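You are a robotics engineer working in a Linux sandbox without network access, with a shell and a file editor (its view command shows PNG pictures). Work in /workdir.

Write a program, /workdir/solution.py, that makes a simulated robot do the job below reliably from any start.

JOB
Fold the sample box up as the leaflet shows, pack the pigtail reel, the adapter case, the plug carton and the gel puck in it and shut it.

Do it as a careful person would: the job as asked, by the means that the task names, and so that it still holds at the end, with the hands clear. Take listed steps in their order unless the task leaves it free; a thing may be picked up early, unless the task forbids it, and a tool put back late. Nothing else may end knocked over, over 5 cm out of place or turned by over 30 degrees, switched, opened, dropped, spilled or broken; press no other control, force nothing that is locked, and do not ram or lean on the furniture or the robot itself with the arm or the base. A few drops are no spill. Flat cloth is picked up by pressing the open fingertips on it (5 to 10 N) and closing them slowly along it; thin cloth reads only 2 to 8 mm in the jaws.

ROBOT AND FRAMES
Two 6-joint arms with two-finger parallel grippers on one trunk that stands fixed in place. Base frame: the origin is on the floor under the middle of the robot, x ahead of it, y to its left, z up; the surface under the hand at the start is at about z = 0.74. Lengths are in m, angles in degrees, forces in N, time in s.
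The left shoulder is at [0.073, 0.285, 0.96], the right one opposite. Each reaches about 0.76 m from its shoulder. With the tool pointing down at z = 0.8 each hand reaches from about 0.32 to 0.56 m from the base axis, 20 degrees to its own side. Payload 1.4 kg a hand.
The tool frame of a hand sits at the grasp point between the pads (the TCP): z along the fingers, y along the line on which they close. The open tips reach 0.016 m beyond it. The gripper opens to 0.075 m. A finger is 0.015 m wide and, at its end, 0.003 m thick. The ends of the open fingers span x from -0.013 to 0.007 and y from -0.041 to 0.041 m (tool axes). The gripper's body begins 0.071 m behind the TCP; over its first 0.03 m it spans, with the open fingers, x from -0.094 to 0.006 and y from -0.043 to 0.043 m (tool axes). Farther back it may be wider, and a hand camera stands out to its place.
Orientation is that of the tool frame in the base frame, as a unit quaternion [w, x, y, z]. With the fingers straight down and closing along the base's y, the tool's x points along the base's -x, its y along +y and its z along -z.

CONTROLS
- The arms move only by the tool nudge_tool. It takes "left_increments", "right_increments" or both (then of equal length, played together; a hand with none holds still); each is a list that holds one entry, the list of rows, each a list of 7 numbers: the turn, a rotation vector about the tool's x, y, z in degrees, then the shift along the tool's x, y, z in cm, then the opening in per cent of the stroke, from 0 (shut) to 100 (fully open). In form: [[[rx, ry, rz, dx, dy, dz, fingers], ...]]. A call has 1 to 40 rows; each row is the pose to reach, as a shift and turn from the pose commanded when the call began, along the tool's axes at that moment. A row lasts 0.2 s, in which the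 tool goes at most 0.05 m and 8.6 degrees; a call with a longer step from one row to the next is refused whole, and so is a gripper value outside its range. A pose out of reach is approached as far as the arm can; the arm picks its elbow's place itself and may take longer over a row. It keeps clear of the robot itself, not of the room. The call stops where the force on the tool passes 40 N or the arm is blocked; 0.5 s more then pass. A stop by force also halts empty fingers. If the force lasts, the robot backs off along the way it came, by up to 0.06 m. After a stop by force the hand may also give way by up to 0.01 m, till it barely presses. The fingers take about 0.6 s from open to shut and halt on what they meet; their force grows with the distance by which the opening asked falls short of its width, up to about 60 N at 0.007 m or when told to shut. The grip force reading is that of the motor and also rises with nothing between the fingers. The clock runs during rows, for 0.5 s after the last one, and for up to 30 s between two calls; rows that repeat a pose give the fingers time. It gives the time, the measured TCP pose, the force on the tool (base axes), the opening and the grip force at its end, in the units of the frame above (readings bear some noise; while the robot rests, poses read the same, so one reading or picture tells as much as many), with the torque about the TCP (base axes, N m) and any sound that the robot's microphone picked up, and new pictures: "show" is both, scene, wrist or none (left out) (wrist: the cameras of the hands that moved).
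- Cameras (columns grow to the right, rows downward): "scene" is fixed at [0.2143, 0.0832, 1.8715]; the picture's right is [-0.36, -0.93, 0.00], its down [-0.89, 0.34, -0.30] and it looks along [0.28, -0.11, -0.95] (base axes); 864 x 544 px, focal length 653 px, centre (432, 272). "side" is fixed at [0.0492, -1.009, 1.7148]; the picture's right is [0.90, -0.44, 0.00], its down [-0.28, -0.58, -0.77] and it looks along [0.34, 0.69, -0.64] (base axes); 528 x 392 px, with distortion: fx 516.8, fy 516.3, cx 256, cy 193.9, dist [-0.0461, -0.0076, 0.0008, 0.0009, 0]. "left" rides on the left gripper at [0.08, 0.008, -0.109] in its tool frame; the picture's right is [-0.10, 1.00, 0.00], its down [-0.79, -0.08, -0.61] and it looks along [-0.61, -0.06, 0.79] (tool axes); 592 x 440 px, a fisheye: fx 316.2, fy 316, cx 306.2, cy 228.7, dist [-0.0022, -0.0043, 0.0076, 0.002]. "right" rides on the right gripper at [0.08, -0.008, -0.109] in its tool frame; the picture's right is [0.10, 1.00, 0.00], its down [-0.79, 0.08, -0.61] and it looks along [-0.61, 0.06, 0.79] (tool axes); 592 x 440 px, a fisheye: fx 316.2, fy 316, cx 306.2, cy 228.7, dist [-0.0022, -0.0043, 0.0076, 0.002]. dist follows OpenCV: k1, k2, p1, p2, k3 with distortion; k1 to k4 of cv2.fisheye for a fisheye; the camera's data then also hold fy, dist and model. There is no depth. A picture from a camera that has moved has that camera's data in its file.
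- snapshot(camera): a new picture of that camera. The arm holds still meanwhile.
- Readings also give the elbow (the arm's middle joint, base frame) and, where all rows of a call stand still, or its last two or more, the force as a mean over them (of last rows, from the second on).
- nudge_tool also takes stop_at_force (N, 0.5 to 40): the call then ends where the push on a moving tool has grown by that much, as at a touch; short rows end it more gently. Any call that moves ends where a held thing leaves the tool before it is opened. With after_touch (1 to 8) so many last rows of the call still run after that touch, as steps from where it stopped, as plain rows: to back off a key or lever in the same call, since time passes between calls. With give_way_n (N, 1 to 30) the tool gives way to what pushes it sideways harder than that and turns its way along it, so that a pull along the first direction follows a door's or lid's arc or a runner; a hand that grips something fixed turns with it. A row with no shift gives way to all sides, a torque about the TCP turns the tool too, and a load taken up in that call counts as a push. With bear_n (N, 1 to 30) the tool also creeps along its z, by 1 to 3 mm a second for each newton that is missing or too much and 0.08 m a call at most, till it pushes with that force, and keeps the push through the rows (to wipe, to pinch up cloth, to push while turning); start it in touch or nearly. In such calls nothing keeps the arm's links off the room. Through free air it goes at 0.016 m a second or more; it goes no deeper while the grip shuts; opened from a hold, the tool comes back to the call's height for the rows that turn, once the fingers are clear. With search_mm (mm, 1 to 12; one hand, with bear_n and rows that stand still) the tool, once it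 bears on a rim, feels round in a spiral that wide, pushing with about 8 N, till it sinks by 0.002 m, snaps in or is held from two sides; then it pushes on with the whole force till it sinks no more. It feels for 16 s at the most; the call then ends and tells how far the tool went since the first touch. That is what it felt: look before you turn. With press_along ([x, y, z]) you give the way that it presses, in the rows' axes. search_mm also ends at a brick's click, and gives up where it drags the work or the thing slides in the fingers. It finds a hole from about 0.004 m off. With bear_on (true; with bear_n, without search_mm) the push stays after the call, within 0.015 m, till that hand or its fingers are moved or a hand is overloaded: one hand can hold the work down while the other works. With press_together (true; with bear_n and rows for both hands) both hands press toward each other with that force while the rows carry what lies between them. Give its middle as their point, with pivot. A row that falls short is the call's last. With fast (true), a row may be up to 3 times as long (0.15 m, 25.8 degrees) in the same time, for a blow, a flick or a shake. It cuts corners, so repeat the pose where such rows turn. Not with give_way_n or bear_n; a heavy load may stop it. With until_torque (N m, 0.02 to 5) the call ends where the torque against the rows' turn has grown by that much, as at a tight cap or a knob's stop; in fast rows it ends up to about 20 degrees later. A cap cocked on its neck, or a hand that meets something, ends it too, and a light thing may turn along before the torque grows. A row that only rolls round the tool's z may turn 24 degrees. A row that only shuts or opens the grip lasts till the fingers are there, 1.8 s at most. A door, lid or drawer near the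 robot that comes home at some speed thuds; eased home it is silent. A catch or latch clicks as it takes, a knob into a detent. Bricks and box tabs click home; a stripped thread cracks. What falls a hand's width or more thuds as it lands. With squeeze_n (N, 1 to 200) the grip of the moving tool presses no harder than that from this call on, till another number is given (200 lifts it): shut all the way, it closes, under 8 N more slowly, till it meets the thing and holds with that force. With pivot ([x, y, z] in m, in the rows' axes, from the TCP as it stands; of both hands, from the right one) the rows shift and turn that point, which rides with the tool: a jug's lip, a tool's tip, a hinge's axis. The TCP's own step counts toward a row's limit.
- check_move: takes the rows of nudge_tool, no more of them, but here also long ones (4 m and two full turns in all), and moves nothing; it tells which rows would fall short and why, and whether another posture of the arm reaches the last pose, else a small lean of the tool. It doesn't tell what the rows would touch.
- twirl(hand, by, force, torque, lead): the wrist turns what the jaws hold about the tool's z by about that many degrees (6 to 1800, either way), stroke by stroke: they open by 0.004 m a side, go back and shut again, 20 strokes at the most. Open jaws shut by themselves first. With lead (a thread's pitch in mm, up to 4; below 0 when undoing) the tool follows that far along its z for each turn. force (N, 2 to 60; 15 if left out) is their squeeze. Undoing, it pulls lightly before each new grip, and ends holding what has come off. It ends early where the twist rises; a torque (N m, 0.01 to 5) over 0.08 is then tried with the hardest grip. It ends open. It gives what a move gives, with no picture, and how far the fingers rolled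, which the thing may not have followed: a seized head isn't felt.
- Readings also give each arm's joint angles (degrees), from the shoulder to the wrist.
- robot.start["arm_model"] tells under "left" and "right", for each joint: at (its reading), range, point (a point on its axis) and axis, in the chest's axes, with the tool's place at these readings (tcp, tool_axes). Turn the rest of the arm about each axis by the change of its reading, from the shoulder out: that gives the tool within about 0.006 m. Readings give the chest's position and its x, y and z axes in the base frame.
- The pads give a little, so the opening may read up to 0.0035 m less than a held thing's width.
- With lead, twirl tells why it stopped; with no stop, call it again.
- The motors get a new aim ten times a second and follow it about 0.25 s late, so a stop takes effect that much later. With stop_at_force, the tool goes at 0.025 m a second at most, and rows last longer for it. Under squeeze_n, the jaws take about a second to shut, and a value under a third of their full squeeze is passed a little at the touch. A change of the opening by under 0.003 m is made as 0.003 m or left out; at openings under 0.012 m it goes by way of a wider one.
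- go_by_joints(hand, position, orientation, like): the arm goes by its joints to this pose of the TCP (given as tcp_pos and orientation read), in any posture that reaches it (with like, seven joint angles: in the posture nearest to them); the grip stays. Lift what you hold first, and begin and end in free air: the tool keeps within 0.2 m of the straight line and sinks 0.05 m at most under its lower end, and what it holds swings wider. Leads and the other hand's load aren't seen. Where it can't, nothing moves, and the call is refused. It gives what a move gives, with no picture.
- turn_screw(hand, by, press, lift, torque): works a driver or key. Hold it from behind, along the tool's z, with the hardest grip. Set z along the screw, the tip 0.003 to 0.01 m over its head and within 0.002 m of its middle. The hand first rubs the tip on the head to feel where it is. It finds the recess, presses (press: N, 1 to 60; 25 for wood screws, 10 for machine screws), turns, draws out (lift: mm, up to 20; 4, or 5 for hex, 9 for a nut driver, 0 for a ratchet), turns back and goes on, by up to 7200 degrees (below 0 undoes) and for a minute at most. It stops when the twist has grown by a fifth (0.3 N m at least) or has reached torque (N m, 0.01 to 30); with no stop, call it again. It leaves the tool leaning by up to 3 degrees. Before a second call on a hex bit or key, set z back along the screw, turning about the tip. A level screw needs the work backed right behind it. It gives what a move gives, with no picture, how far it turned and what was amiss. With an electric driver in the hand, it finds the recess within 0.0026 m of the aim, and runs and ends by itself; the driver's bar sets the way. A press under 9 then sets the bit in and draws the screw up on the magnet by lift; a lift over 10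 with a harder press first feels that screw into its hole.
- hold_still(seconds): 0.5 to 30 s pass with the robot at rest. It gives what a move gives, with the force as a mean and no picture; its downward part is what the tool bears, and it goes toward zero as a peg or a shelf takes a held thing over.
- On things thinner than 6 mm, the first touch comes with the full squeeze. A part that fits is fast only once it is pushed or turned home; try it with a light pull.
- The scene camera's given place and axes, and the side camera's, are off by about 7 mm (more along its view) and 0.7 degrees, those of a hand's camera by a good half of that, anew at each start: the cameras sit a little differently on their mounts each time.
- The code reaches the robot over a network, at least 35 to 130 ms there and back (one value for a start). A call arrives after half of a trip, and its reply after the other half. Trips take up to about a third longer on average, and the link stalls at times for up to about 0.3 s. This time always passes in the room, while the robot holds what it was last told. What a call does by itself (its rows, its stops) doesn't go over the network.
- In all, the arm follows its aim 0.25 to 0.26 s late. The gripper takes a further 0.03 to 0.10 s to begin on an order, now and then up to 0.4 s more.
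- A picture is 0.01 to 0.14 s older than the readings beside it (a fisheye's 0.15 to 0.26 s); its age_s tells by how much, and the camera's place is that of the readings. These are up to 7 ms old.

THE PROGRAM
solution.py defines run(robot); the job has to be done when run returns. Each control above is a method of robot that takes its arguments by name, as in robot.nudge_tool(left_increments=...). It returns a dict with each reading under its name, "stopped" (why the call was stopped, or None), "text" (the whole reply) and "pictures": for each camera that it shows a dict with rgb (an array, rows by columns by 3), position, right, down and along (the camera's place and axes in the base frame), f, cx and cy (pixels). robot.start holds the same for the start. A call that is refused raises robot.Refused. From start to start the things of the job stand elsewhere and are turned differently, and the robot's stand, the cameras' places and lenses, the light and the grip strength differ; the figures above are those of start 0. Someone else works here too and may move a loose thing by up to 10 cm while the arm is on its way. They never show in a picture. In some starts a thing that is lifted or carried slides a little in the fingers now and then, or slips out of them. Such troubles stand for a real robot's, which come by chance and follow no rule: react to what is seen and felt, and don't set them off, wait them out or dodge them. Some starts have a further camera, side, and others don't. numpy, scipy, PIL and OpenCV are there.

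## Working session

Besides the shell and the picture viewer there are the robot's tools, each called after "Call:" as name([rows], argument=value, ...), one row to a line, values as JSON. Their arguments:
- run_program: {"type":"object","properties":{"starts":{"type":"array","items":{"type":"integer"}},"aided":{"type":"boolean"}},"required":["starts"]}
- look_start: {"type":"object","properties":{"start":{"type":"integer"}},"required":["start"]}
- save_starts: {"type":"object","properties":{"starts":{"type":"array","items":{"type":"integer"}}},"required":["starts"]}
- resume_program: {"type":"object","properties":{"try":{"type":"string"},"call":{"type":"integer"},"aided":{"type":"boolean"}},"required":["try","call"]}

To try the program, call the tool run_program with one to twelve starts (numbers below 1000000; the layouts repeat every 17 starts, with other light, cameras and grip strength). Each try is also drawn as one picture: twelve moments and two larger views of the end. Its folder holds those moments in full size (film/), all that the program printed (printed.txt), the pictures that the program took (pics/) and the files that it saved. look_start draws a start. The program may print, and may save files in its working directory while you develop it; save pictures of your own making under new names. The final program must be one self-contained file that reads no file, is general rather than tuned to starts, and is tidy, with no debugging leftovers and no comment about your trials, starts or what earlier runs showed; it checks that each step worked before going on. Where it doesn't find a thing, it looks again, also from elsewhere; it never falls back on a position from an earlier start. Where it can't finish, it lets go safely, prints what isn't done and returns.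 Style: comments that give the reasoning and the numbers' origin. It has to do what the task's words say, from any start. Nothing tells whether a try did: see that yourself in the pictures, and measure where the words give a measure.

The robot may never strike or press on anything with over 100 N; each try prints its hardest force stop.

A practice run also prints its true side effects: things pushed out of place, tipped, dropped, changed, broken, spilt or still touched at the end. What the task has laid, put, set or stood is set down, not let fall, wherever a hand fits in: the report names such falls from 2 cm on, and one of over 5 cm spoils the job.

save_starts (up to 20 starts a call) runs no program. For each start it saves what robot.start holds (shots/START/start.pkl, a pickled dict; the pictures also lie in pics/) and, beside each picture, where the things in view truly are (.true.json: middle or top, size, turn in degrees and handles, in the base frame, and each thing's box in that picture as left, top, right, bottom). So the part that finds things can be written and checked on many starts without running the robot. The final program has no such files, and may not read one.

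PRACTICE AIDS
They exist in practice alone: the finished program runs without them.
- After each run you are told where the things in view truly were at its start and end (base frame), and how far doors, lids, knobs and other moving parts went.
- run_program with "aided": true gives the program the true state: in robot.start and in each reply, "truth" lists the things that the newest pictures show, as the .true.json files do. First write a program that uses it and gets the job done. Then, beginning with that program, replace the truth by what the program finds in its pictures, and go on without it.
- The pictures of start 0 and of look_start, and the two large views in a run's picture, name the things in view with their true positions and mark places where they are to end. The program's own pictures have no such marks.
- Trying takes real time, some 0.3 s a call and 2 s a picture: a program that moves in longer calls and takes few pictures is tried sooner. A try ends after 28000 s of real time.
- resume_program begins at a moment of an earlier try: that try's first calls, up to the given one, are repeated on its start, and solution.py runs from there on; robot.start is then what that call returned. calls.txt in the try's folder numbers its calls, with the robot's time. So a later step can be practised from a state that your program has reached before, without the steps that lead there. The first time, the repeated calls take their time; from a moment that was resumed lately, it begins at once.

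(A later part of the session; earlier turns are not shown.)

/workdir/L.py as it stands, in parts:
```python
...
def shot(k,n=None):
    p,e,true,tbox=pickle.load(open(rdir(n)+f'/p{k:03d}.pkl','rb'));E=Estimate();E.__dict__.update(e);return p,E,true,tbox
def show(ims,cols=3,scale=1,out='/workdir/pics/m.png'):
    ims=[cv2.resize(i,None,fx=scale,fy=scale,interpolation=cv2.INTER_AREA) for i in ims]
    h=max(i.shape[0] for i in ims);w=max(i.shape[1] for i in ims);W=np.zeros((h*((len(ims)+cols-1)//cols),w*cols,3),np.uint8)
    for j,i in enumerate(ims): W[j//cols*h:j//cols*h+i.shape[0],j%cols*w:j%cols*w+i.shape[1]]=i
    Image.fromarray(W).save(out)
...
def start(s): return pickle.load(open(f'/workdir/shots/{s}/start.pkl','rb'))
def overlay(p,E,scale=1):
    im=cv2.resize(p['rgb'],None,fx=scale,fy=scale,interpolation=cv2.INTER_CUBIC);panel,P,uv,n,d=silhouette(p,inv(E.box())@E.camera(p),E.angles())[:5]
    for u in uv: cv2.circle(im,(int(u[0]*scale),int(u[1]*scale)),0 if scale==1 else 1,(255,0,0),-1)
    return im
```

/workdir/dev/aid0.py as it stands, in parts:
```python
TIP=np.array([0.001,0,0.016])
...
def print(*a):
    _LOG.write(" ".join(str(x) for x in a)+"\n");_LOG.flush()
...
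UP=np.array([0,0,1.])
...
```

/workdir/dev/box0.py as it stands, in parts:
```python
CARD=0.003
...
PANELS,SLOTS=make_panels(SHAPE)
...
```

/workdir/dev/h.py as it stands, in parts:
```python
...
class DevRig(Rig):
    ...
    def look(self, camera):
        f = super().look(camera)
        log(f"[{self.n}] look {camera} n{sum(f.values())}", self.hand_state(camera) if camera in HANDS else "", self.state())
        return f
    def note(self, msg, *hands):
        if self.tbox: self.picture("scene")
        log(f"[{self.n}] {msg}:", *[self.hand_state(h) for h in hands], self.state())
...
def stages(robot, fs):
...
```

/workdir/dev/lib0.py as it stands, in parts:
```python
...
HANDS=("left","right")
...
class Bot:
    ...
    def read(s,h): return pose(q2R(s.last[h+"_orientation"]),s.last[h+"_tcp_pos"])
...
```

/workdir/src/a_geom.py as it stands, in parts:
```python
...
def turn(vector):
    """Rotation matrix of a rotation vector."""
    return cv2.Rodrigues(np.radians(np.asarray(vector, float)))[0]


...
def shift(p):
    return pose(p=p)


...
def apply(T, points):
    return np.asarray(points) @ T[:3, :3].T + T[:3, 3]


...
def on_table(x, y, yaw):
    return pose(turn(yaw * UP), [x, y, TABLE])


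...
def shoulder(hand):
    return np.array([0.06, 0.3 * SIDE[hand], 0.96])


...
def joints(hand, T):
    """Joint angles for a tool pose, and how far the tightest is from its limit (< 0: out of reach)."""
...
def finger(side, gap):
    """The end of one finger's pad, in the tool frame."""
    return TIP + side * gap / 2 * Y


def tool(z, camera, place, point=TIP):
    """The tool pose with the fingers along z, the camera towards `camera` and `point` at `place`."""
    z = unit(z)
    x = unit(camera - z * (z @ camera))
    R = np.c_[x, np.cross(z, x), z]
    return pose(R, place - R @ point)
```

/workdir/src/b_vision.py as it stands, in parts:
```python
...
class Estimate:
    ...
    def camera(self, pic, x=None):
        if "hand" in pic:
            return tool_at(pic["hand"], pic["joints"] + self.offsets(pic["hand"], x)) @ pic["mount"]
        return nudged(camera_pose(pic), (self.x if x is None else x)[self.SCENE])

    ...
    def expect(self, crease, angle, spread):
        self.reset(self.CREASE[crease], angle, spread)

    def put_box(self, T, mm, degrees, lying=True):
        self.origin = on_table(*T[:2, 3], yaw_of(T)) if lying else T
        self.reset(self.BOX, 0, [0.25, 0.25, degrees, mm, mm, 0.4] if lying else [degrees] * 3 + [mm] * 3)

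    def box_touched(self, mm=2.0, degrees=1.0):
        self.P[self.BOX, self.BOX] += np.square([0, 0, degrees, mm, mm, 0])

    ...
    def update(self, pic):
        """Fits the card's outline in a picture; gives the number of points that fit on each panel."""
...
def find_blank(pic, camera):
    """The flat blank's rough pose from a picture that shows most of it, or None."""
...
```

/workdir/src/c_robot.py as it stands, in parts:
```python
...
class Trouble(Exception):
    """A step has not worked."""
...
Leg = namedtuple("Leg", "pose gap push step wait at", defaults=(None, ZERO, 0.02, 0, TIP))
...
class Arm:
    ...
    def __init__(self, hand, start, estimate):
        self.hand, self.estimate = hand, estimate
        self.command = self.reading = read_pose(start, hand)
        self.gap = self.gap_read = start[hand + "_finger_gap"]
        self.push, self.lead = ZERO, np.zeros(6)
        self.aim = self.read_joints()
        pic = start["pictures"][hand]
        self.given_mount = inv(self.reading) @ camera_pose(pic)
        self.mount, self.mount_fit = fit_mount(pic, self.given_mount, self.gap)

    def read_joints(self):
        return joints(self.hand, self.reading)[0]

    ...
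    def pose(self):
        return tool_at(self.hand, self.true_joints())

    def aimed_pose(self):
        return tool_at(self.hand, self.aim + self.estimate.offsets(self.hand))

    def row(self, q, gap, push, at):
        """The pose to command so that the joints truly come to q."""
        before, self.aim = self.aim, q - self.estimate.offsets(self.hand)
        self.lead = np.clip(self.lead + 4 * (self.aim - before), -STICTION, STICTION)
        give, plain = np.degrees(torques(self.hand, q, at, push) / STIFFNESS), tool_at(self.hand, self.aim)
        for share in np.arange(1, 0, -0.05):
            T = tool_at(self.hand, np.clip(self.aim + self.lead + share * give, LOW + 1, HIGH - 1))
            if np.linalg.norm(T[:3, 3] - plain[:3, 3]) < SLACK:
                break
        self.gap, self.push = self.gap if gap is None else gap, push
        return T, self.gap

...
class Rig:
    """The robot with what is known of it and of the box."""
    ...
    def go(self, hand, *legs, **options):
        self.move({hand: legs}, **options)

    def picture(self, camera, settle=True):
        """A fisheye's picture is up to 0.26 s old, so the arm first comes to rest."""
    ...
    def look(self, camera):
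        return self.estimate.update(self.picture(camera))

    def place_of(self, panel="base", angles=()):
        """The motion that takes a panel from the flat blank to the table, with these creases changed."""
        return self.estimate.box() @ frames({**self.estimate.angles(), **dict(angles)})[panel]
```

```bash
cd /workdir; cat >> src/c_robot.py <<'E'


# Corners of the gripper's body, of its wider rail and of its camera.
HULL = np.array([(x, s * y, z) for s in (-1, 1) for x, y, z in (
    (-0.094, 0.043, -0.071), (0.006, 0.043, -0.071), (-0.094, 0.055, -0.11), (0.006, 0.055, -0.11), (0.1, 0.02, -0.1))])


def ease(hand, poses):
    """The least room along these poses: degrees to a joint's limit, or mm from the hand's body to the table."""
    return min(min(joints(hand, T)[1], 1000 * (apply(T, HULL)[:, 2].min() - TABLE) - 6) for T in poses)


def easiest(hand, options, poses_of, cost=lambda option: 0):
    """The option whose poses leave 12 degrees of room, or come nearest to that, at the least cost."""
    score, best = max(((min(12, ease(hand, poses_of(o))) - cost(o), k) for k, o in enumerate(options)))
    if ease(hand, poses_of(options[best])) < 0:
        raise Trouble(f"the {hand} hand can't reach")
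    return options[best]


def travel(rig, hand, T, gap=None, height=0.09):
    """Goes up to a height over the table, sweeps across by the joints and comes down to T."""
    def raised(T):
        return shift(max(0, TABLE + height - apply(T, TIP)[2]) * UP) @ T

    up = Leg(raised(rig.arms[hand].aimed_pose()), step=0.035)
    rig.go(hand, up, Leg(joints(hand, raised(T))[0], gap, step=0.04), Leg(T, step=0.025))


def park(rig, hand, height=0.09):
    """Beside the work and out of the scene camera's view of it."""
    travel(rig, hand, tool([0.26, 0, -1], -X, [0.33, 0.33 * SIDE[hand], TABLE + 0.17]), STROKE, height)
E
cat > src/e_fold.py <<'E'


# ---------------------------------------------------------------- folding

def plan_pinch(hand, places, point, into, leans=range(-40, 41, 5)):
    """The grip on a panel, in the flat blank's frame, that the hand can keep through these places of it.

    The fingertips lie at `point`; the fingers run along `into`, leaning in the card's plane as little as may be."""
    def grip(option):
        z = turn(option[0] * UP) @ into
        return tool(z, option[1] * np.cross(UP, z), np.array([*point, CARD / 2]))

    options = [(lean, flip) for lean in leans for flip in (-1, 1)]
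    return grip(easiest(hand, options, lambda o: [P @ grip(o) for P in places], lambda o: abs(o[0]) / 8))


def away(rig):
    """+1 where the lid's end of the box points away from the robot, else -1."""
    return np.sign(rig.estimate.box()[0, 1])


def buckle(rig, hand, s, angle=20):
    """Raises a flat side off the table with one hand, and keeps it there.

    One finger presses the base down just inside the crease; the other stands on the table and is squeezed
    against the side's edge, which it lifts by friction as the hand leans in."""
    out, along = s * X, away(rig) * Y

    def at(lean, tilt, gap, height=0.0):
        y = out * cos(tilt) + UP * sin(tilt)
        z = (out * sin(tilt) - UP * cos(tilt)) * cos(lean) + along * sin(lean)
        x = np.cross(y, z) * -np.sign(np.cross(y, z) @ along)
        point = finger(-np.sign(np.cross(z, x) @ out), gap)
        place = 0.0855 * out + 0.015 * along + (0.0037 + height + max(0, 0.003 * sin(tilt))) * UP
        return rig.estimate.box() @ tool(z, x, place, point), point

    def leg(tilt, gap, height=0.0, force=ZERO, jaws=None, **more):
        T, point = at(lean, tilt, gap, height)
        return Leg(T, gap if jaws is None else jaws, rig.estimate.box()[:3, :3] @ force, at=point, **more)

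    # Leaning out by 2.5 degrees puts one finger on the card and the other on the table.
    lean = easiest(hand, range(8, 30, 2), lambda a: [at(a, -2.5, 0.06)[0], at(a, angle, 0.05)[0]], lambda a: a / 3)
    travel(rig, hand, leg(-2.5, 0.06, 0.05).pose, 0.06)
    for height in (0.008, 0.006):
        rig.look(hand)
        rig.go(hand, leg(-2.5, 0.06, height))
    rig.go(hand, leg(-2.5, 0.06, step=0.004), leg(-2.5, 0.06, force=-24 * UP))
    rig.go(hand, leg(-2.5, 0.051, force=-24 * UP - 2 * out, jaws=0, wait=4), squeeze_n=16)
    rig.go(hand, *[leg(a, 0.051, force=-22 * UP - 5 * out, jaws=0) for a in np.linspace(0, angle, 7)[1:]])
    rig.estimate.box_touched()
    rig.estimate.expect(("side", s), angle, 6)
    rig.look(hand)
E
cat > dev/f1.py <<'E'
def s_look(rig):
    for h in HANDS: park(rig, h)
    E = rig.estimate; p = rig.picture("scene"); E.put_box(find_blank(p, E.camera(p)), 10, 3); E.update(p)
    rig.look("left"); rig.look("right")
def s_buckle(rig):
    global G
    s = -1; hand = "left"; n = ("side", s)
    G = rig.G = plan_pinch(hand, [rig.place_of(n, {n: a}) for a in (40, 80, 120)], (s * .1135, -.05), -s * X)
    log(G)
    def under(back, up): return shift(rig.estimate.box()[:3, :3] @ (back * s * X + up * UP)) @ rig.place_of(n, {n: 40}) @ G
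    travel(rig, hand, under(.05, .04), .03); rig.look(hand)
    rig.go(hand, Leg(under(.04, .005))); rig.look(hand)
    buckle(rig, "right", s)
def s_pinch(rig):
    s = -1; hand = "left"; n = ("side", s); G = rig.G
    def under(back, up): return shift(rig.estimate.box()[:3, :3] @ (back * s * X + up * UP)) @ rig.place_of(n, {n: 40}) @ G
    rig.look(hand)
    rig.go(hand, Leg(under(.03, 0), push=-1 * UP), Leg(under(0, 0), push=rig.estimate.box()[:3, :3] @ (-3 * s * X), step=.006)); rig.estimate.expect(n, 24, 6); rig.look(hand)
    r = rig.arms["right"]
    rig.go("right", Leg(r.aimed_pose(), .06, r.push * .5, wait=2), Leg(r.aimed_pose()), Leg(shift(.06 * UP) @ r.aimed_pose(), step=.015))
    rig.note("released", hand)
    rig.go(hand, Leg(under(0, 0), 0., -2 * UP, wait=5), squeeze_n=200); rig.note("pinched", hand)
    park(rig, "right")
    rig.estimate.box_touched(4, 2); rig.estimate.expect(n, 38, 6); rig.look(hand)
def s_fold(rig):
    s = -1; hand = "left"; n = ("side", s); G = rig.G; a0 = 40
    def at(a, **k): return Leg(rig.place_of(n, {n: a}) @ G, **k)
    for top in (65, 90, 105, 120):
        rig.go(hand, at(a0, gap=0., wait=3), *[at(a, push=-4 * UP) for a in np.arange(a0 + 5, top + 1, 5)]); rig.note(f"at {top}", hand)
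        a0 = top - 25
        rig.go(hand, *[at(a, push=-2 * UP) for a in np.arange(top - 5, a0 - 1, -5)], at(a0), at(a0, gap=.03, wait=3))
        rig.estimate.box_touched(4, 2); rig.estimate.expect(n, a0, 8); rig.look(hand); rig.note("open", hand)
def run(robot): stages(robot, [("look", s_look), ("buckle", s_buckle), ("pinch", s_pinch), ("fold", s_fold)])
E
./mk f1; python3 - <<'E'
exec(open('/workdir/L.py').read())
class R: pass
r=R();r.start=start(8);rig=Rig(r);E=rig.estimate;E.put_box(on_table(.405,-.031,-89),1,1);n=('side',-1)
G=plan_pinch('left',[rig.place_of(n,{n:a}) for a in (40,80,120)],(-.1135,-.05),X);print(G)
for a in (40,80,120): T=rig.place_of(n,{n:a})@G;print(joints('left',T),ease('left',[T]))
E
```

```text
[[ 0.174  0.     0.985 -0.129]
 [-0.985  0.     0.174 -0.052]
 [ 0.    -1.     0.     0.002]
 [ 0.     0.     0.     1.   ]]
(array([ 14.734,  36.555, 134.138, -21.114,  47.23 ,  32.561]), np.float64(40.862452225384004)) 31.216255149418622
(array([ 33.715,  31.669, 112.963,  21.462,  87.611,  35.883]), np.float64(62.037333593751256)) 62.037333593751256
(array([ 48.244,  60.728,  65.251,  70.952, 116.936,  50.641]), np.float64(17.04810099929591)) 17.04810099929591
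```

Call:
run_program(starts=[8], aided=true)

```text
start 8: the program ran to its end; ended at 33 s after 30 calls; force stops 1, the hardest at 40 N; side effects: wb box left side is still touched; picture: runs/018_start8/film.png
truly, at the start (base frame, m): sample box middle [0.405, -0.031, 0.741], turned -89.0 degrees; pigtail reel middle [0.48, 0.312, 0.75], turned 4.0 degrees; sample box inside top [0.406, -0.031, 0.743], turned -89.0 degrees; adapter case middle [0.579, -0.227, 0.75], turned -121.0 degrees; plug carton middle [0.269, 0.209, 0.749], turned -17.0 degrees; gel puck middle [0.45, -0.275, 0.749], turned 174.0 degrees; sample box left front ear middle [0.302, 0.082, 0.741], turned to -0.0 degrees (shut 90.0, open 0.0); sample box left side middle [0.403, 0.083, 0.741], turned to 0.0 degrees (shut 90.0, open 0.0); sample box front wall middle [0.305, -0.032, 0.741], turned to -0.0 degrees (shut 90.0, open 0.0); sample box wall top middle [0.279, -0.032, 0.741], turned to -0.0 degrees (shut 90.0, open 0.0); sample box inner wall middle [0.254, -0.032, 0.741], turned to 0.0 degrees (shut 90.0, open 0.0); sample box left back ear middle [0.502, 0.084, 0.741], turned to 0.0 degrees (shut 90.0, open 0.0); sample box back wall middle [0.504, -0.03, 0.741], turned to -0.0 degrees (shut 90.0, open 0.0); sample box right front ear middle [0.304, -0.146, 0.741], turned to -0.0 degrees (shut 90.0, open 0.0); sample box left lid wing middle [0.6, 0.076, 0.741], turned to 0.0 degrees (shut 90.0, open 0.0); sample box right side middle [0.406, -0.145, 0.741], turned to 0.0 degrees (shut 90.0, open 0.0)
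truly, at the end (base frame, m): sample box middle [0.402, -0.056, 0.741], turned -88.0 degrees; pigtail reel middle [0.48, 0.312, 0.75], turned 4.0 degrees; sample box inside top [0.404, -0.056, 0.743], turned -88.0 degrees; adapter case middle [0.579, -0.227, 0.75], turned -121.0 degrees; plug carton middle [0.269, 0.209, 0.749], turned -17.0 degrees; gel puck middle [0.45, -0.275, 0.749], turned 174.0 degrees; sample box left side middle [0.399, 0.058, 0.741], turned to -0.0 degrees (shut 90.0, open 0.0); sample box left front ear middle [0.297, 0.055, 0.742], turned to 0.1 degrees (shut 90.0, open 0.0); sample box left back ear middle [0.498, 0.06, 0.742], turned to 0.1 degrees (shut 90.0, open 0.0); sample box back wall middle [0.501, -0.054, 0.742], turned to 0.0 degrees (shut 90.0, open 0.0); sample box front wall middle [0.303, -0.059, 0.742], turned to 0.0 degrees (shut 90.0, open 0.0); sample box wall top middle [0.277, -0.06, 0.742], turned to -0.0 degrees (shut 90.0, open 0.0); sample box inner wall middle [0.252, -0.061, 0.742], turned to -0.0 degrees (shut 90.0, open 0.0); sample box left lid wing middle [0.595, 0.053, 0.742], turned to 0.0 degrees (shut 90.0, open 0.0); sample box lid middle [0.595, -0.051, 0.742], turned to -0.0 degrees (shut 90.0, open 0.0); sample box right side middle [0.405, -0.171, 0.742], turned to 0.0 degrees (shut 90.0, open 0.0)
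truly, parts that move: sample box left front ear turns from 90 (shut) to 0 (open) degrees: -0 at the start, -0 to 0.1 on the way, 0.1 at the end; sample box left side turns from 90 (shut) to 0 (open) degrees: 0 at the start, -0.1 to 0 on the way, -0 at the end; sample box front wall turns from 90 (shut) to 0 (open) degrees: -0 at the start, -0 to -0 on the way, 0 at the end; sample box wall top turns from 90 (shut) to 0 (open) degrees: -0 at the start, -0 to -0 on the way, -0 at the end; sample box inner wall turns from 90 (shut) to 0 (open) degrees: 0 at the start, 0 to 0 on the way, -0 at the end; sample box left back ear turns from 90 (shut) to 0 (open) degrees: 0 at the start, 0 to 0.1 on the way, 0.1 at the end; sample box back wall turns from 90 (shut) to 0 (open) degrees: -0 at the start, -0 to -0 on the way, 0 at the end; sample box right front ear turns from 90 (shut) to 0 (open) degrees: -0 at the start, -0 to -0 on the way, -0 at the end
```

```bash
cd /workdir; ./lg
```

```text
[5] look left n176 l tip[-362  -73  169] miss[ 0 -2  0][0 0 0] g75.0 F[0 2 0] box 0.405 -0.031 0 y-89 t0 e[4 3 0]-0 
[7] look right n174 r tip[295 -81 163] miss[-1  0 -2][0 0 0] g75.0 F[0 1 0] box 0.405 -0.031 0 y-89 t0 e[-1  1  0]-0 
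=== mark look call 8 t=8
[[ 0.087  0.     0.996 -0.13 ]
 [-0.996  0.     0.087 -0.05 ]
 [ 0.    -1.     0.     0.002]
 [ 0.     0.     0.     1.   ]]
[11] look left n186 l tip[-161  -53   47] miss[ 0 -4 -5][-1  0  0] g30.2 F[0 0 2] box 0.405 -0.031 0 y-89 t0 e[-1  2  0]-0 
[14] look left n159 l tip[-150  -54   17] miss[-2 -4 -4][-1  0  0] g30.2 F[0 0 1] box 0.405 -0.031 0 y-89 t0 e[-1  2  0]-0 
[17] look right n188 r tip[-107   12   51] miss[ 1 -6 -9][-1 -1  0] g60.1 F[-2  2  1] box 0.405 -0.031 0 y-89 t0 e[-5  0  0]-1 
[20] look right n158 r tip[-105    7    6] miss[  8 -12  -6][-2 -2  0] g59.8 F[2 0 5] box 0.405 -0.031 1 y-89 t0 e[-6 -1 -1]-1 
[22] !! None ['right hand out of reach, approached as far as the arm can: row 6 (row 6: the arm would meet the other arm; short by 0.019 m and 2.0 degrees)']
[26] look right n49 r tip[-92   0   5] miss[ 31 -13 -12][-2 -7 -1] g0.0 F[-4  2  8] box 0.402 -0.056 0 y-88 t0 e[-2 21  0]-3 S-=-0/20
=== mark buckle call 27 t=30
[29] look left n38 l tip[-153  -54   16] miss[-1 -6 -4][-1  0  0] g30.2 F[-1 -1  1] box 0.402 -0.056 0 y-88 t0 e[-3 20  0]-2 S-=-0/18
[30] !! stopped in row 6 (left hand): the force on the tool passed its limit at 40 N (the readings are from after the stop); the commanded pose is now the measured one ['stops so far: 1, the hardest at 40 N', 'stopped in row 6 (left hand): the force on the tool passed its limit at 40 N (the readings are from after the stop); the commanded pose is now the measured one']
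Traceback (most recent call last):
  File "solution.py", line 873, in stages
    for n, f in fs: f(rig); rig.mark(n)
                    ~^^^^^
  File "solution.py", line 893, in s_pinch
    rig.go(hand, Leg(under(.03, 0), push=-1 * UP), Leg(under(0, 0), push=rig.estimate.box()[:3, :3] @ (-3 * s * X), step=.006)); rig.estimate.expect(n, 24, 6); rig.look(hand)
    ~~~~~~^^^^^^^^^^^^^^^^^^^^^^^^^^^^^^^^^^^^^^^^^^^^^^^^^^^^^^^^^^^^^^^^^^^^^^^^^^^^^^^^^^^^^^^^^^^^^^^^^^^^^^^^^^^^^^^^^^^^^
  File "solution.py", line 716, in go
    self.move({hand: legs}, **options)
    ~~~~~~~~~^^^^^^^^^^^^^^^^^^^^^^^^^
  File "solution.py", line 709, in move
    raise Trouble(reply["stopped"])
<run_path>.Trouble: stopped in row 6 (left hand): the force on the tool passed its limit at 40 N (the readings are from after the stop); the commanded pose is now the measured one
```

```bash
cd /workdir; ls runs/018_start8 runs/018_start8/film; python3 - <<'E'
exec(open('/workdir/L.py').read())
show([overlay(*shot(k)[:2]) for k in (14,17,20,26)],2)
E
```

```text
runs/018_start8:
calls.txt
ck_buckle.pkl
ck_look.pkl
film
film.png
log.txt
p003.pkl
p005.pkl
p007.pkl
p011.pkl
p014.pkl
p017.pkl
p020.pkl
p026.pkl
p029.pkl
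pics
printed.txt
solution.py

runs/018_start8/film:
00_0s.png
01_4s.png
02_4s.png
03_10s.png
04_10s.png
05_18s.png
06_18s.png
07_24s.png
08_24s.png
09_29s.png
10_29s.png
11_33s.png
```

View /workdir/runs/018_start8/film.png

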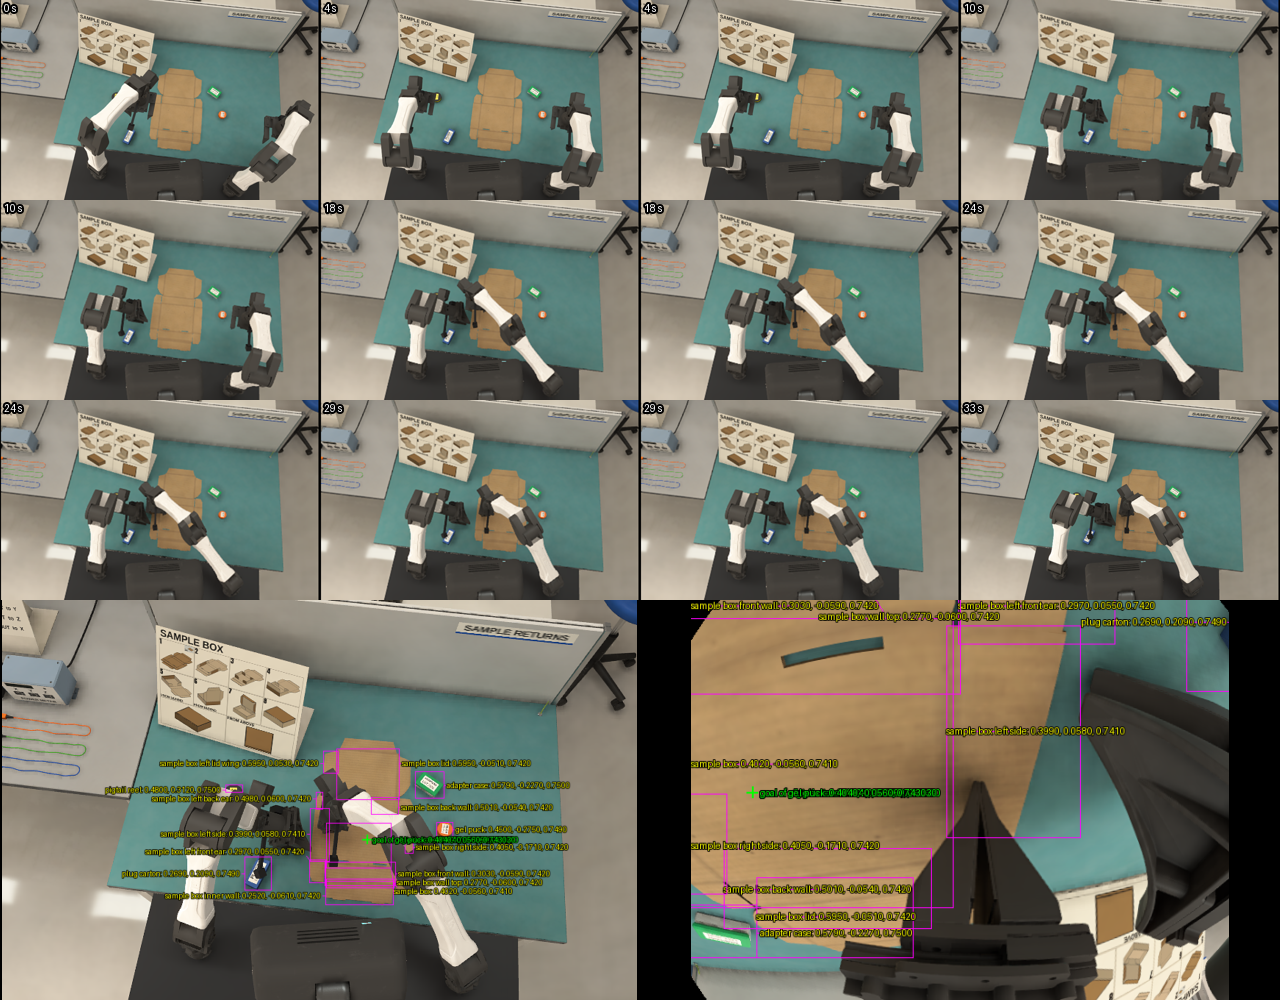

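View /workdir/pics/m.png

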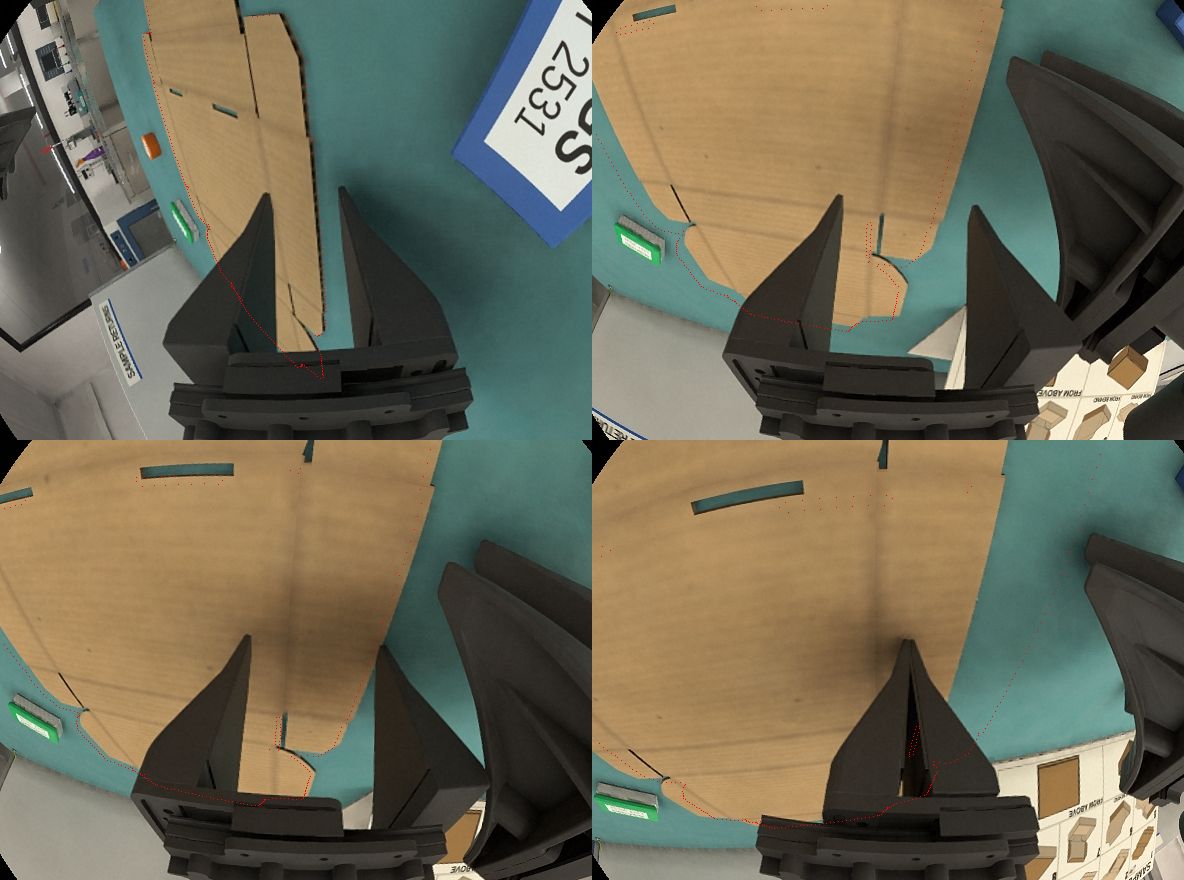

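```bash
cd /workdir; tail -12 runs/018_start8/calls.txt | cut -c1-300; python3 - <<'E'
exec(open('/workdir/L.py').read())
a=np.array(Image.open('runs/018_start8/film/11_33s.png').convert('RGB'));b=np.array(Image.open('runs/018_start8/film/05_18s.png').convert('RGB'));print(a.shape)
h,w=a.shape[:2]
show([i[int(h*.35):int(h*.95),int(w*.2):int(w*.7)] for i in (b,a)],2,1.8,'pics/m1.png')
E
```

```text
19 21.2 s hold_still
20 21.3 s snapshot
21 22.1 s nudge_tool
22 23.9 s nudge_tool
23 26.4 s nudge_tool
24 28.2 s nudge_tool
25 29.2 s hold_still
26 29.3 s snapshot
27 30.4 s hold_still
28 31.5 s hold_still
29 31.5 s snapshot
30 33.3 s nudge_tool
(400, 640, 3)
```

```bash
cd /workdir; python3 - <<'E'
s=open('src/c_robot.py').read()
s=s.replace("self.push, self.lead = ZERO, np.zeros(6)\n        self.aim","self.push, self.lead, self.sag = ZERO, np.zeros(6), np.zeros(6)\n        self.aim")
s=s.replace("np.clip(self.aim + self.lead + share","np.clip(self.aim + self.sag + self.lead + share")
s=s.replace('''    def row(self, q''','''    def trim(self):
        """At rest in free air: takes what the joints have missed their aim by as their sag."""
        self.sag = np.clip(self.sag + 0.8 * (self.aim - self.read_joints()), -2.5, 2.5)
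        self.aim = self.read_joints()

    def row(self, q''')
s=s.replace("(-0.094, 0.043, -0.071), (0.006, 0.043, -0.071), (-0.094, 0.055, -0.11), (0.006, 0.055, -0.11), (0.1, 0.02, -0.1))])","(-0.094, 0.043, -0.071), (0.006, 0.043, -0.071), (-0.094, 0.055, -0.11), (0.006, 0.055, -0.11), (0.1, 0.02, -0.1))])")
s+='''

def home_in(rig, hand, target, within=0.002):
    """Looks and corrects in free air until the fingertips stand at target(), which follows the estimate."""
    arm = rig.arms[hand]
    for _ in range(3):
        rig.look(hand)
        miss = np.linalg.norm(apply(arm.pose(), TIP) - apply(target(), TIP))
        if miss < within:
            return
        arm.trim()
        rig.go(hand, Leg(target()))
'''
open('src/c_robot.py','w').write(s)
s=open('src/e_fold.py').read()
s=s[:s.index('def buckle(')]+'''def raise_ear(rig, hand, s, angle):
    """Gives the far ear a set, so that a finger can get under the flat blank.

    One finger presses the side down just inside the ear's crease. The other stands on the table and is
    squeezed against the ear's end, which it lifts by friction as the hand leans over."""
    end = away(rig)
    ear, out = ("ear", s, end), end * Y
    span = abs(PANELS[ear][3][:, 1]).max() - 0.0732 + 0.008

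    def leg(option, tilt, gap, height=0.0, force=ZERO, jaws=None, **more):
        lean, flip = option
        z = (out * sin(tilt) - UP * cos(tilt)) * cos(lean) - s * X * sin(lean)
        x = flip * np.cross(out * cos(tilt) + UP * sin(tilt), z)
        point = finger(-np.sign(np.cross(z, x) @ out), gap)
        place = 0.115 * s * X + 0.0652 * out + (0.0037 + height + max(0, 0.003 * sin(tilt))) * UP
        B = rig.estimate.box()
        return Leg(B @ tool(z, x, place, point), gap if jaws is None else jaws, B[:3, :3] @ force, at=point, **more)

    # Leaning back by 2.5 degrees puts one finger on the card and the other on the table.
    gap = span + 0.007
    way = easiest(hand, [(lean, flip) for lean in range(0, 25, 3) for flip in (-1, 1)],
                  lambda o: [leg(o, a, gap).pose for a in (-2.5, angle)], lambda o: o[0] / 3)
    travel(rig, hand, leg(way, -2.5, gap, 0.012).pose, gap)
    home_in(rig, hand, lambda: leg(way, -2.5, gap, 0.012).pose)
    rig.go(hand, leg(way, -2.5, gap, step=0.004), leg(way, -2.5, gap, force=-14 * UP))
    rig.go(hand, leg(way, -2.5, span, force=-14 * UP, jaws=0, wait=4), squeeze_n=8)
    rig.go(hand, *[leg(way, a, span, force=-12 * UP - 2 * out, jaws=0) for a in np.linspace(0, angle, 9)[1:]])
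    rig.note("buckled", hand)
    rig.go(hand, leg(way, angle, span, force=-6 * UP, jaws=gap, wait=2), leg(way, angle, span, 0.04, jaws=gap))
    rig.estimate.box_touched()
    rig.estimate.expect(ear, angle - 24, 8)


def press(rig, hand, point, across, force, gap=0.06, lean=15):
    """Holds the box down with both fingertips, `across` apart about a point of it, leaning to the hand's own side."""
    def target(flip, height=0.0):
        B = rig.estimate.box()
        line = B[:3, :3] @ across
        side = np.cross(UP, line) * np.sign(np.cross(UP, line) @ (shoulder(hand) - apply(B, point)))
        return tool(-UP * cos(lean) - side * sin(lean), flip * side, apply(B, [*point[:2], CARD + 0.001 + height]))

    flip = easiest(hand, (-1, 1), lambda flip: [target(flip)])
    travel(rig, hand, target(flip, 0.012), gap)
    home_in(rig, hand, lambda: target(flip, 0.012), 0.004)
    rig.go(hand, Leg(target(flip), step=0.005), Leg(target(flip), push=-force * UP))


def lift_off(rig, hand, height=0.07):
    T = rig.arms[hand].aimed_pose()
    rig.go(hand, Leg(T), Leg(shift(height * UP) @ T))
'''
open('src/e_fold.py','w').write(s)
s=open('dev/f1.py').read()
a=s.index('def s_buckle');b=s.index('def s_fold')
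s=s[:a]+'''def s_buckle(rig):
    raise_ear(rig, "left", -1, 45); rig.look("left"); rig.note("ear")
def s_pinch(rig):
    s = -1; hand = "left"; n = ("side", s); end = away(rig); T0 = 35
    G = rig.G = plan_pinch(hand, [rig.place_of(n, {n: a}) for a in (T0, 80, 120)], (s * .1135, .03 * end), -s * X)
    def under(back, along, up): return shift(rig.estimate.box()[:3, :3] @ (back * s * X + along * end * Y + up * UP)) @ rig.place_of(n, {n: T0}) @ G
    gap = .026
    travel(rig, hand, under(.04, .075, .012), gap)
    press(rig, "right", np.array([-s * .115, 0, 0]), Y, 15)
    home_in(rig, hand, lambda: under(.035, .075, .008))
    rig.go(hand, Leg(under(.03, .075, 0), push=-2 * UP, step=.004), Leg(under(.005, .075, 0), push=-1 * UP, step=.005)); rig.look(hand); rig.note("in", hand)
    rig.go(hand, Leg(under(0, 0, 0.002), step=.01)); rig.note("along", hand)
    rig.go(hand, Leg(under(0, 0, 0), 0., -2 * UP, wait=5), squeeze_n=200); rig.note("pinched", hand)
    lift_off(rig, "right"); park(rig, "right")
    rig.estimate.box_touched(4, 2); rig.estimate.expect(n, T0, 6); rig.look(hand)
'''+s[b:]
s=s.replace("a0 = 40\n","a0 = 35\n")
open('dev/f1.py','w').write(s)
s=open('dev/h.py').read()
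s=s.replace('''        f = super().look(camera)
''','''        f = super().look(camera)
        if camera in HANDS and not self.arms[camera].push.any():
            a = self.arms[camera]; open("sag.txt", "a").write(" ".join(f"{v:.2f}" for v in np.r_[SIDE[camera], a.aim, a.read_joints(), a.lead, a.sag]) + "\\n")
''')
open('dev/h.py','w').write(s)
E
./mk f1
```

```text
(no output)
```

Call:
run_program(starts=[8], aided=true)

```text
start 8: the program ran to its end; ended at 100 s after 82 calls; force stops 0; side effects: none; picture: runs/019_start8/film.png
truly, at the start (base frame, m): sample box middle [0.405, -0.031, 0.741], turned -89.0 degrees; pigtail reel middle [0.48, 0.312, 0.75], turned 4.0 degrees; sample box inside top [0.406, -0.031, 0.743], turned -89.0 degrees; adapter case middle [0.579, -0.227, 0.75], turned -121.0 degrees; plug carton middle [0.269, 0.209, 0.749], turned -17.0 degrees; gel puck middle [0.45, -0.275, 0.749], turned 174.0 degrees; sample box left front ear middle [0.302, 0.082, 0.741], turned to -0.0 degrees (shut 90.0, open 0.0); sample box left side middle [0.403, 0.083, 0.741], turned to 0.0 degrees (shut 90.0, open 0.0); sample box front wall middle [0.305, -0.032, 0.741], turned to -0.0 degrees (shut 90.0, open 0.0); sample box wall top middle [0.279, -0.032, 0.741], turned to -0.0 degrees (shut 90.0, open 0.0); sample box inner wall middle [0.254, -0.032, 0.741], turned to 0.0 degrees (shut 90.0, open 0.0); sample box left back ear middle [0.502, 0.084, 0.741], turned to 0.0 degrees (shut 90.0, open 0.0); sample box back wall middle [0.504, -0.03, 0.741], turned to -0.0 degrees (shut 90.0, open 0.0); sample box right front ear middle [0.304, -0.146, 0.741], turned to -0.0 degrees (shut 90.0, open 0.0); sample box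 left lid wing middle [0.6, 0.076, 0.741], turned to 0.0 degrees (shut 90.0, open 0.0); sample box right side middle [0.406, -0.145, 0.741], turned to 0.0 degrees (shut 90.0, open 0.0)
truly, at the end (base frame, m): sample box middle [0.405, -0.031, 0.742], turned -89.0 degrees; pigtail reel middle [0.48, 0.312, 0.75], turned 4.0 degrees; sample box inside top [0.406, -0.031, 0.743], turned -89.0 degrees; adapter case middle [0.579, -0.227, 0.75], turned -121.0 degrees; plug carton middle [0.269, 0.209, 0.749], turned -17.0 degrees; gel puck middle [0.45, -0.275, 0.749], turned 174.0 degrees; sample box left side middle [0.403, 0.084, 0.742], turned to -0.0 degrees (shut 90.0, open 0.0); sample box left back ear middle [0.502, 0.084, 0.741], turned to 0.0 degrees (shut 90.0, open 0.0); sample box back wall middle [0.504, -0.03, 0.742], turned to 0.0 degrees (shut 90.0, open 0.0); sample box left front ear middle [0.302, 0.082, 0.742], turned to -0.0 degrees (shut 90.0, open 0.0); sample box right front ear middle [0.304, -0.146, 0.742], turned to 0.0 degrees (shut 90.0, open 0.0); sample box left lid wing middle [0.6, 0.076, 0.742], turned to -0.0 degrees (shut 90.0, open 0.0); sample box right side middle [0.406, -0.145, 0.742], turned to -0.0 degrees (shut 90.0, open 0.0); sample box front wall middle [0.305, -0.032, 0.742], turned to -0.0 degrees (shut 90.0, open 0.0); sample box lid middle [0.598, -0.029, 0.742], turned to -0.0 degrees (shut 90.0, open 0.0); sample box wall top middle [0.279, -0.032, 0.742], turned to -0.0 degrees (shut 90.0, open 0.0)
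truly, parts that move: sample box left front ear turns from 90 (shut) to 0 (open) degrees: -0 at the start, -0 to -0 on the way, -0 at the end; sample box left side turns from 90 (shut) to 0 (open) degrees: 0 at the start, 0 to 0 on the way, -0 at the end; sample box front wall turns from 90 (shut) to 0 (open) degrees: -0 at the start, -0 to -0 on the way, -0 at the end; sample box wall top turns from 90 (shut) to 0 (open) degrees: -0 at the start, -0 to -0 on the way, -0 at the end; sample box inner wall turns from 90 (shut) to 0 (open) degrees: 0 at the start, 0 to 0 on the way, -0 at the end; sample box left back ear turns from 90 (shut) to 0 (open) degrees: 0 at the start, 0 to 0 on the way, 0 at the end; sample box back wall turns from 90 (shut) to 0 (open) degrees: -0 at the start, -0 to -0 on the way, 0 at the end; sample box right front ear turns from 90 (shut) to 0 (open) degrees: -0 at the start, -0 to -0 on the way, 0 at the end
```

```bash
cd /workdir; ./lg
```

```text
[5] look left n175 l tip[-362  -73  169] miss[ 0 -2  0][0 0 0] g75.0 F[0 2 0] box 0.405 -0.031 0 y-89 t0 e[4 3 0]-0 
[7] look right n176 r tip[295 -80 162] miss[-1  0 -2][0 0 0] g75.0 F[0 1 0] box 0.405 -0.031 0 y-89 t0 e[-1  1  0]-0 
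=== mark look call 8 t=8
[9] !! None ['left hand out of reach, approached as far as the arm can: row 15 (row 15: joint 4 at its end (1 is at the shoulder); short by 0.007 m and 1.0 degrees)']
[11] look left n243 l tip[-127  118  102] miss[-12  22  93][ 4 -3  6] g68.0 F[0 0 0] box 0.405 -0.031 0 y-89 t0 e[1 1 0]-0 
[12] !! None ['left hand out of reach, approached as far as the arm can: row 1 (row 1: joint 4 at its end (1 is at the shoulder); short by 0.02 m and 1.0 degrees)']
[14] look left n238 l tip[-129  115   99] miss[-15  17  85][ 4 -2  7] g68.0 F[ 0  0 -1] box 0.405 -0.031 0 y-89 t0 e[1 1 0]-0 
[15] !! None ['left hand out of reach, approached as far as the arm can: row 1 (row 1: joint 4 at its end (1 is at the shoulder); short by 0.011 m and 1.0 degrees)']
[17] look left n250 l tip[-128  119  135] miss[-14  21 121][ 7 -4  7] g68.0 F[1 2 0] box 0.405 -0.031 0 y-89 t0 e[1 1 0]-0 
[18] !! None ['left hand out of reach, approached as far as the arm can: row 1 (row 1: joint 4 at its end (1 is at the shoulder); short by 0.011 m and 1.0 degrees)']
[22] buckled: l tip[-157   38  118] miss[-42 -48  91][-7  2  9] g0.0 F[1 1 0] box 0.405 -0.031 0 y-89 t0 e[1 1 0]-0 
[25] look left n184 l tip[-144   87  231] miss[-30   1 166][ 9 -1 10] g67.8 F[ 1  1 -1] box 0.405 -0.031 0 y-89 t0 e[1 1 0]-0 E-+=0/16
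[26] ear: box 0.405 -0.031 0 y-89 t0 e[1 1 0]-0 E-+=0/16
=== mark buckle call 27 t=28
[31] look right n192 r tip[123   3  22] miss[ 0 -3 -2][-1  0  0] g60.1 F[ 0 -1  1] box 0.405 -0.031 0 y-89 t0 e[-4 -3  0]-1 E-+=0/16
[34] look right n187 r tip[115   0  16] miss[-1  0  0][0 0 0] g60.1 F[0 0 1] box 0.405 -0.031 0 y-89 t0 e[-4 -3  0]-1 E-+=0/16
[37] look left n97 l tip[-182   95  192] miss[-29 -11 164][11 -4 11] g25.8 F[0 1 0] box 0.405 -0.031 0 y-89 t0 e[-4 -3  0]-1 E-+=0/9
[40] look left n118 l tip[-172  103  201] miss[-25  -3 179][ 9 -4 10] g25.8 F[-1 -2 -1] box 0.405 -0.031 0 y-89 t0 e[-4 -4  0]-1 
[43] look left n119 l tip[-170  104  204] miss[-25  -1 182][ 9 -5 10] g25.8 F[ 0 -2  1] box 0.405 -0.031 0 y-89 t0 e[-4 -4  0]-1 
[47] look left n120 l tip[-143  112  191] miss[-28   7 177][10 -4 10] g25.8 F[ 0 -2 -1] box 0.405 -0.031 0 y-89 t0 e[-4 -4  0]-1 
[48] in: l tip[-143  112  191] miss[-28   7 177][10 -4 10] g25.8 F[ 0 -2 -1] box 0.405 -0.031 0 y-89 t0 e[-4 -4  0]-1 
[50] along: l tip[-118   43  188] miss[-10  13 172][10 -4 10] g25.8 F[0 2 0] box 0.405 -0.031 0 y-89 t0 e[-4 -4  0]-1 
[52] pinched: l tip[-123   39  177] miss[-13   9 163][ 9 -3 11] g0.0 F[0 1 0] box 0.405 -0.031 0 y-89 t0 e[-4 -4  0]-1 
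[56] look left n138 l tip[-118   35  175] miss[-14   9 162][ 9 -3 11] g0.0 F[1 0 1] box 0.405 -0.031 1 y-89 t0 e[-3  0 -1]-2 S-=-0/16
=== mark pinch call 57 t=71
[59] at 65: l tip[-109   45  204] miss[ -8  14 182][10 -5  9] g0.0 F[ 0 -1  0] box 0.405 -0.031 1 y-89 t0 e[-3  0 -1]-2 S-=-0/16
[62] look left n151 l tip[-118   39  184] miss[ -9   9 169][10 -5 10] g30.0 F[0 0 1] box 0.405 -0.031 1 y-89 t0 e[-2  1 -1]-2 S-=-0/14
[63] open: l tip[-118   39  184] miss[ -9   9 169][10 -5 10] g30.0 F[0 0 1] box 0.405 -0.031 1 y-89 t0 e[-2  1 -1]-2 S-=-0/14
[65] at 90: l tip[-97  40 186] miss[ -6  10 162][ 7 -5  9] g0.0 F[-2 -2  0] box 0.405 -0.031 1 y-89 t0 e[-2  1 -1]-2 S-=-0/14
[68] look left n138 l tip[-114   44  195] miss[-10  12 173][ 9 -4  9] g30.0 F[2 1 0] box 0.405 -0.031 1 y-89 t0 e[-2 -2 -1]-1 S-=-0/66
[69] open: l tip[-114   44  195] miss[-10  12 173][ 9 -4  9] g30.0 F[2 1 0] box 0.405 -0.031 1 y-89 t0 e[-2 -2 -1]-1 S-=-0/66
[71] at 105: l tip[-87  45 184] miss[ -2  16 162][ 7 -6 10] g0.0 F[-2 -1 -1] box 0.405 -0.031 1 y-89 t0 e[-2 -2 -1]-1 S-=-0/66
[74] look left n146 l tip[-108   45  198] miss[-12  14 174][ 8 -4  9] g30.0 F[1 1 0] box 0.405 -0.031 1 y-89 t0 e[-2 -2 -1]-1 S-=-0/82
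[75] open: l tip[-108   45  198] miss[-12  14 174][ 8 -4  9] g30.0 F[1 1 0] box 0.405 -0.031 1 y-89 t0 e[-2 -2 -1]-1 S-=-0/82
[76] !! None ['left hand out of reach, approached as far as the arm can: row 12 (row 12: joint 4 at its end (1 is at the shoulder); short by 0.004 m and 4.0 degrees)']
[77] at 120: l tip[-88  43 182] miss[ -8  13 162][  7 -15  10] g0.0 F[-2 -2 -1] box 0.405 -0.031 1 y-89 t0 e[-2 -2 -1]-1 S-=-0/82
[80] look left n148 l tip[-109   43  195] miss[-18  13 171][  8 -12   9] g30.0 F[1 2 1] box 0.405 -0.031 1 y-89 t0 e[-2 -2 -1]-1 S-=-0/95
[81] open: l tip[-109   43  195] miss[-18  13 171][  8 -12   9] g30.0 F[1 2 1] box 0.405 -0.031 1 y-89 t0 e[-2 -2 -1]-1 S-=-0/95
=== mark fold call 82 t=100
```

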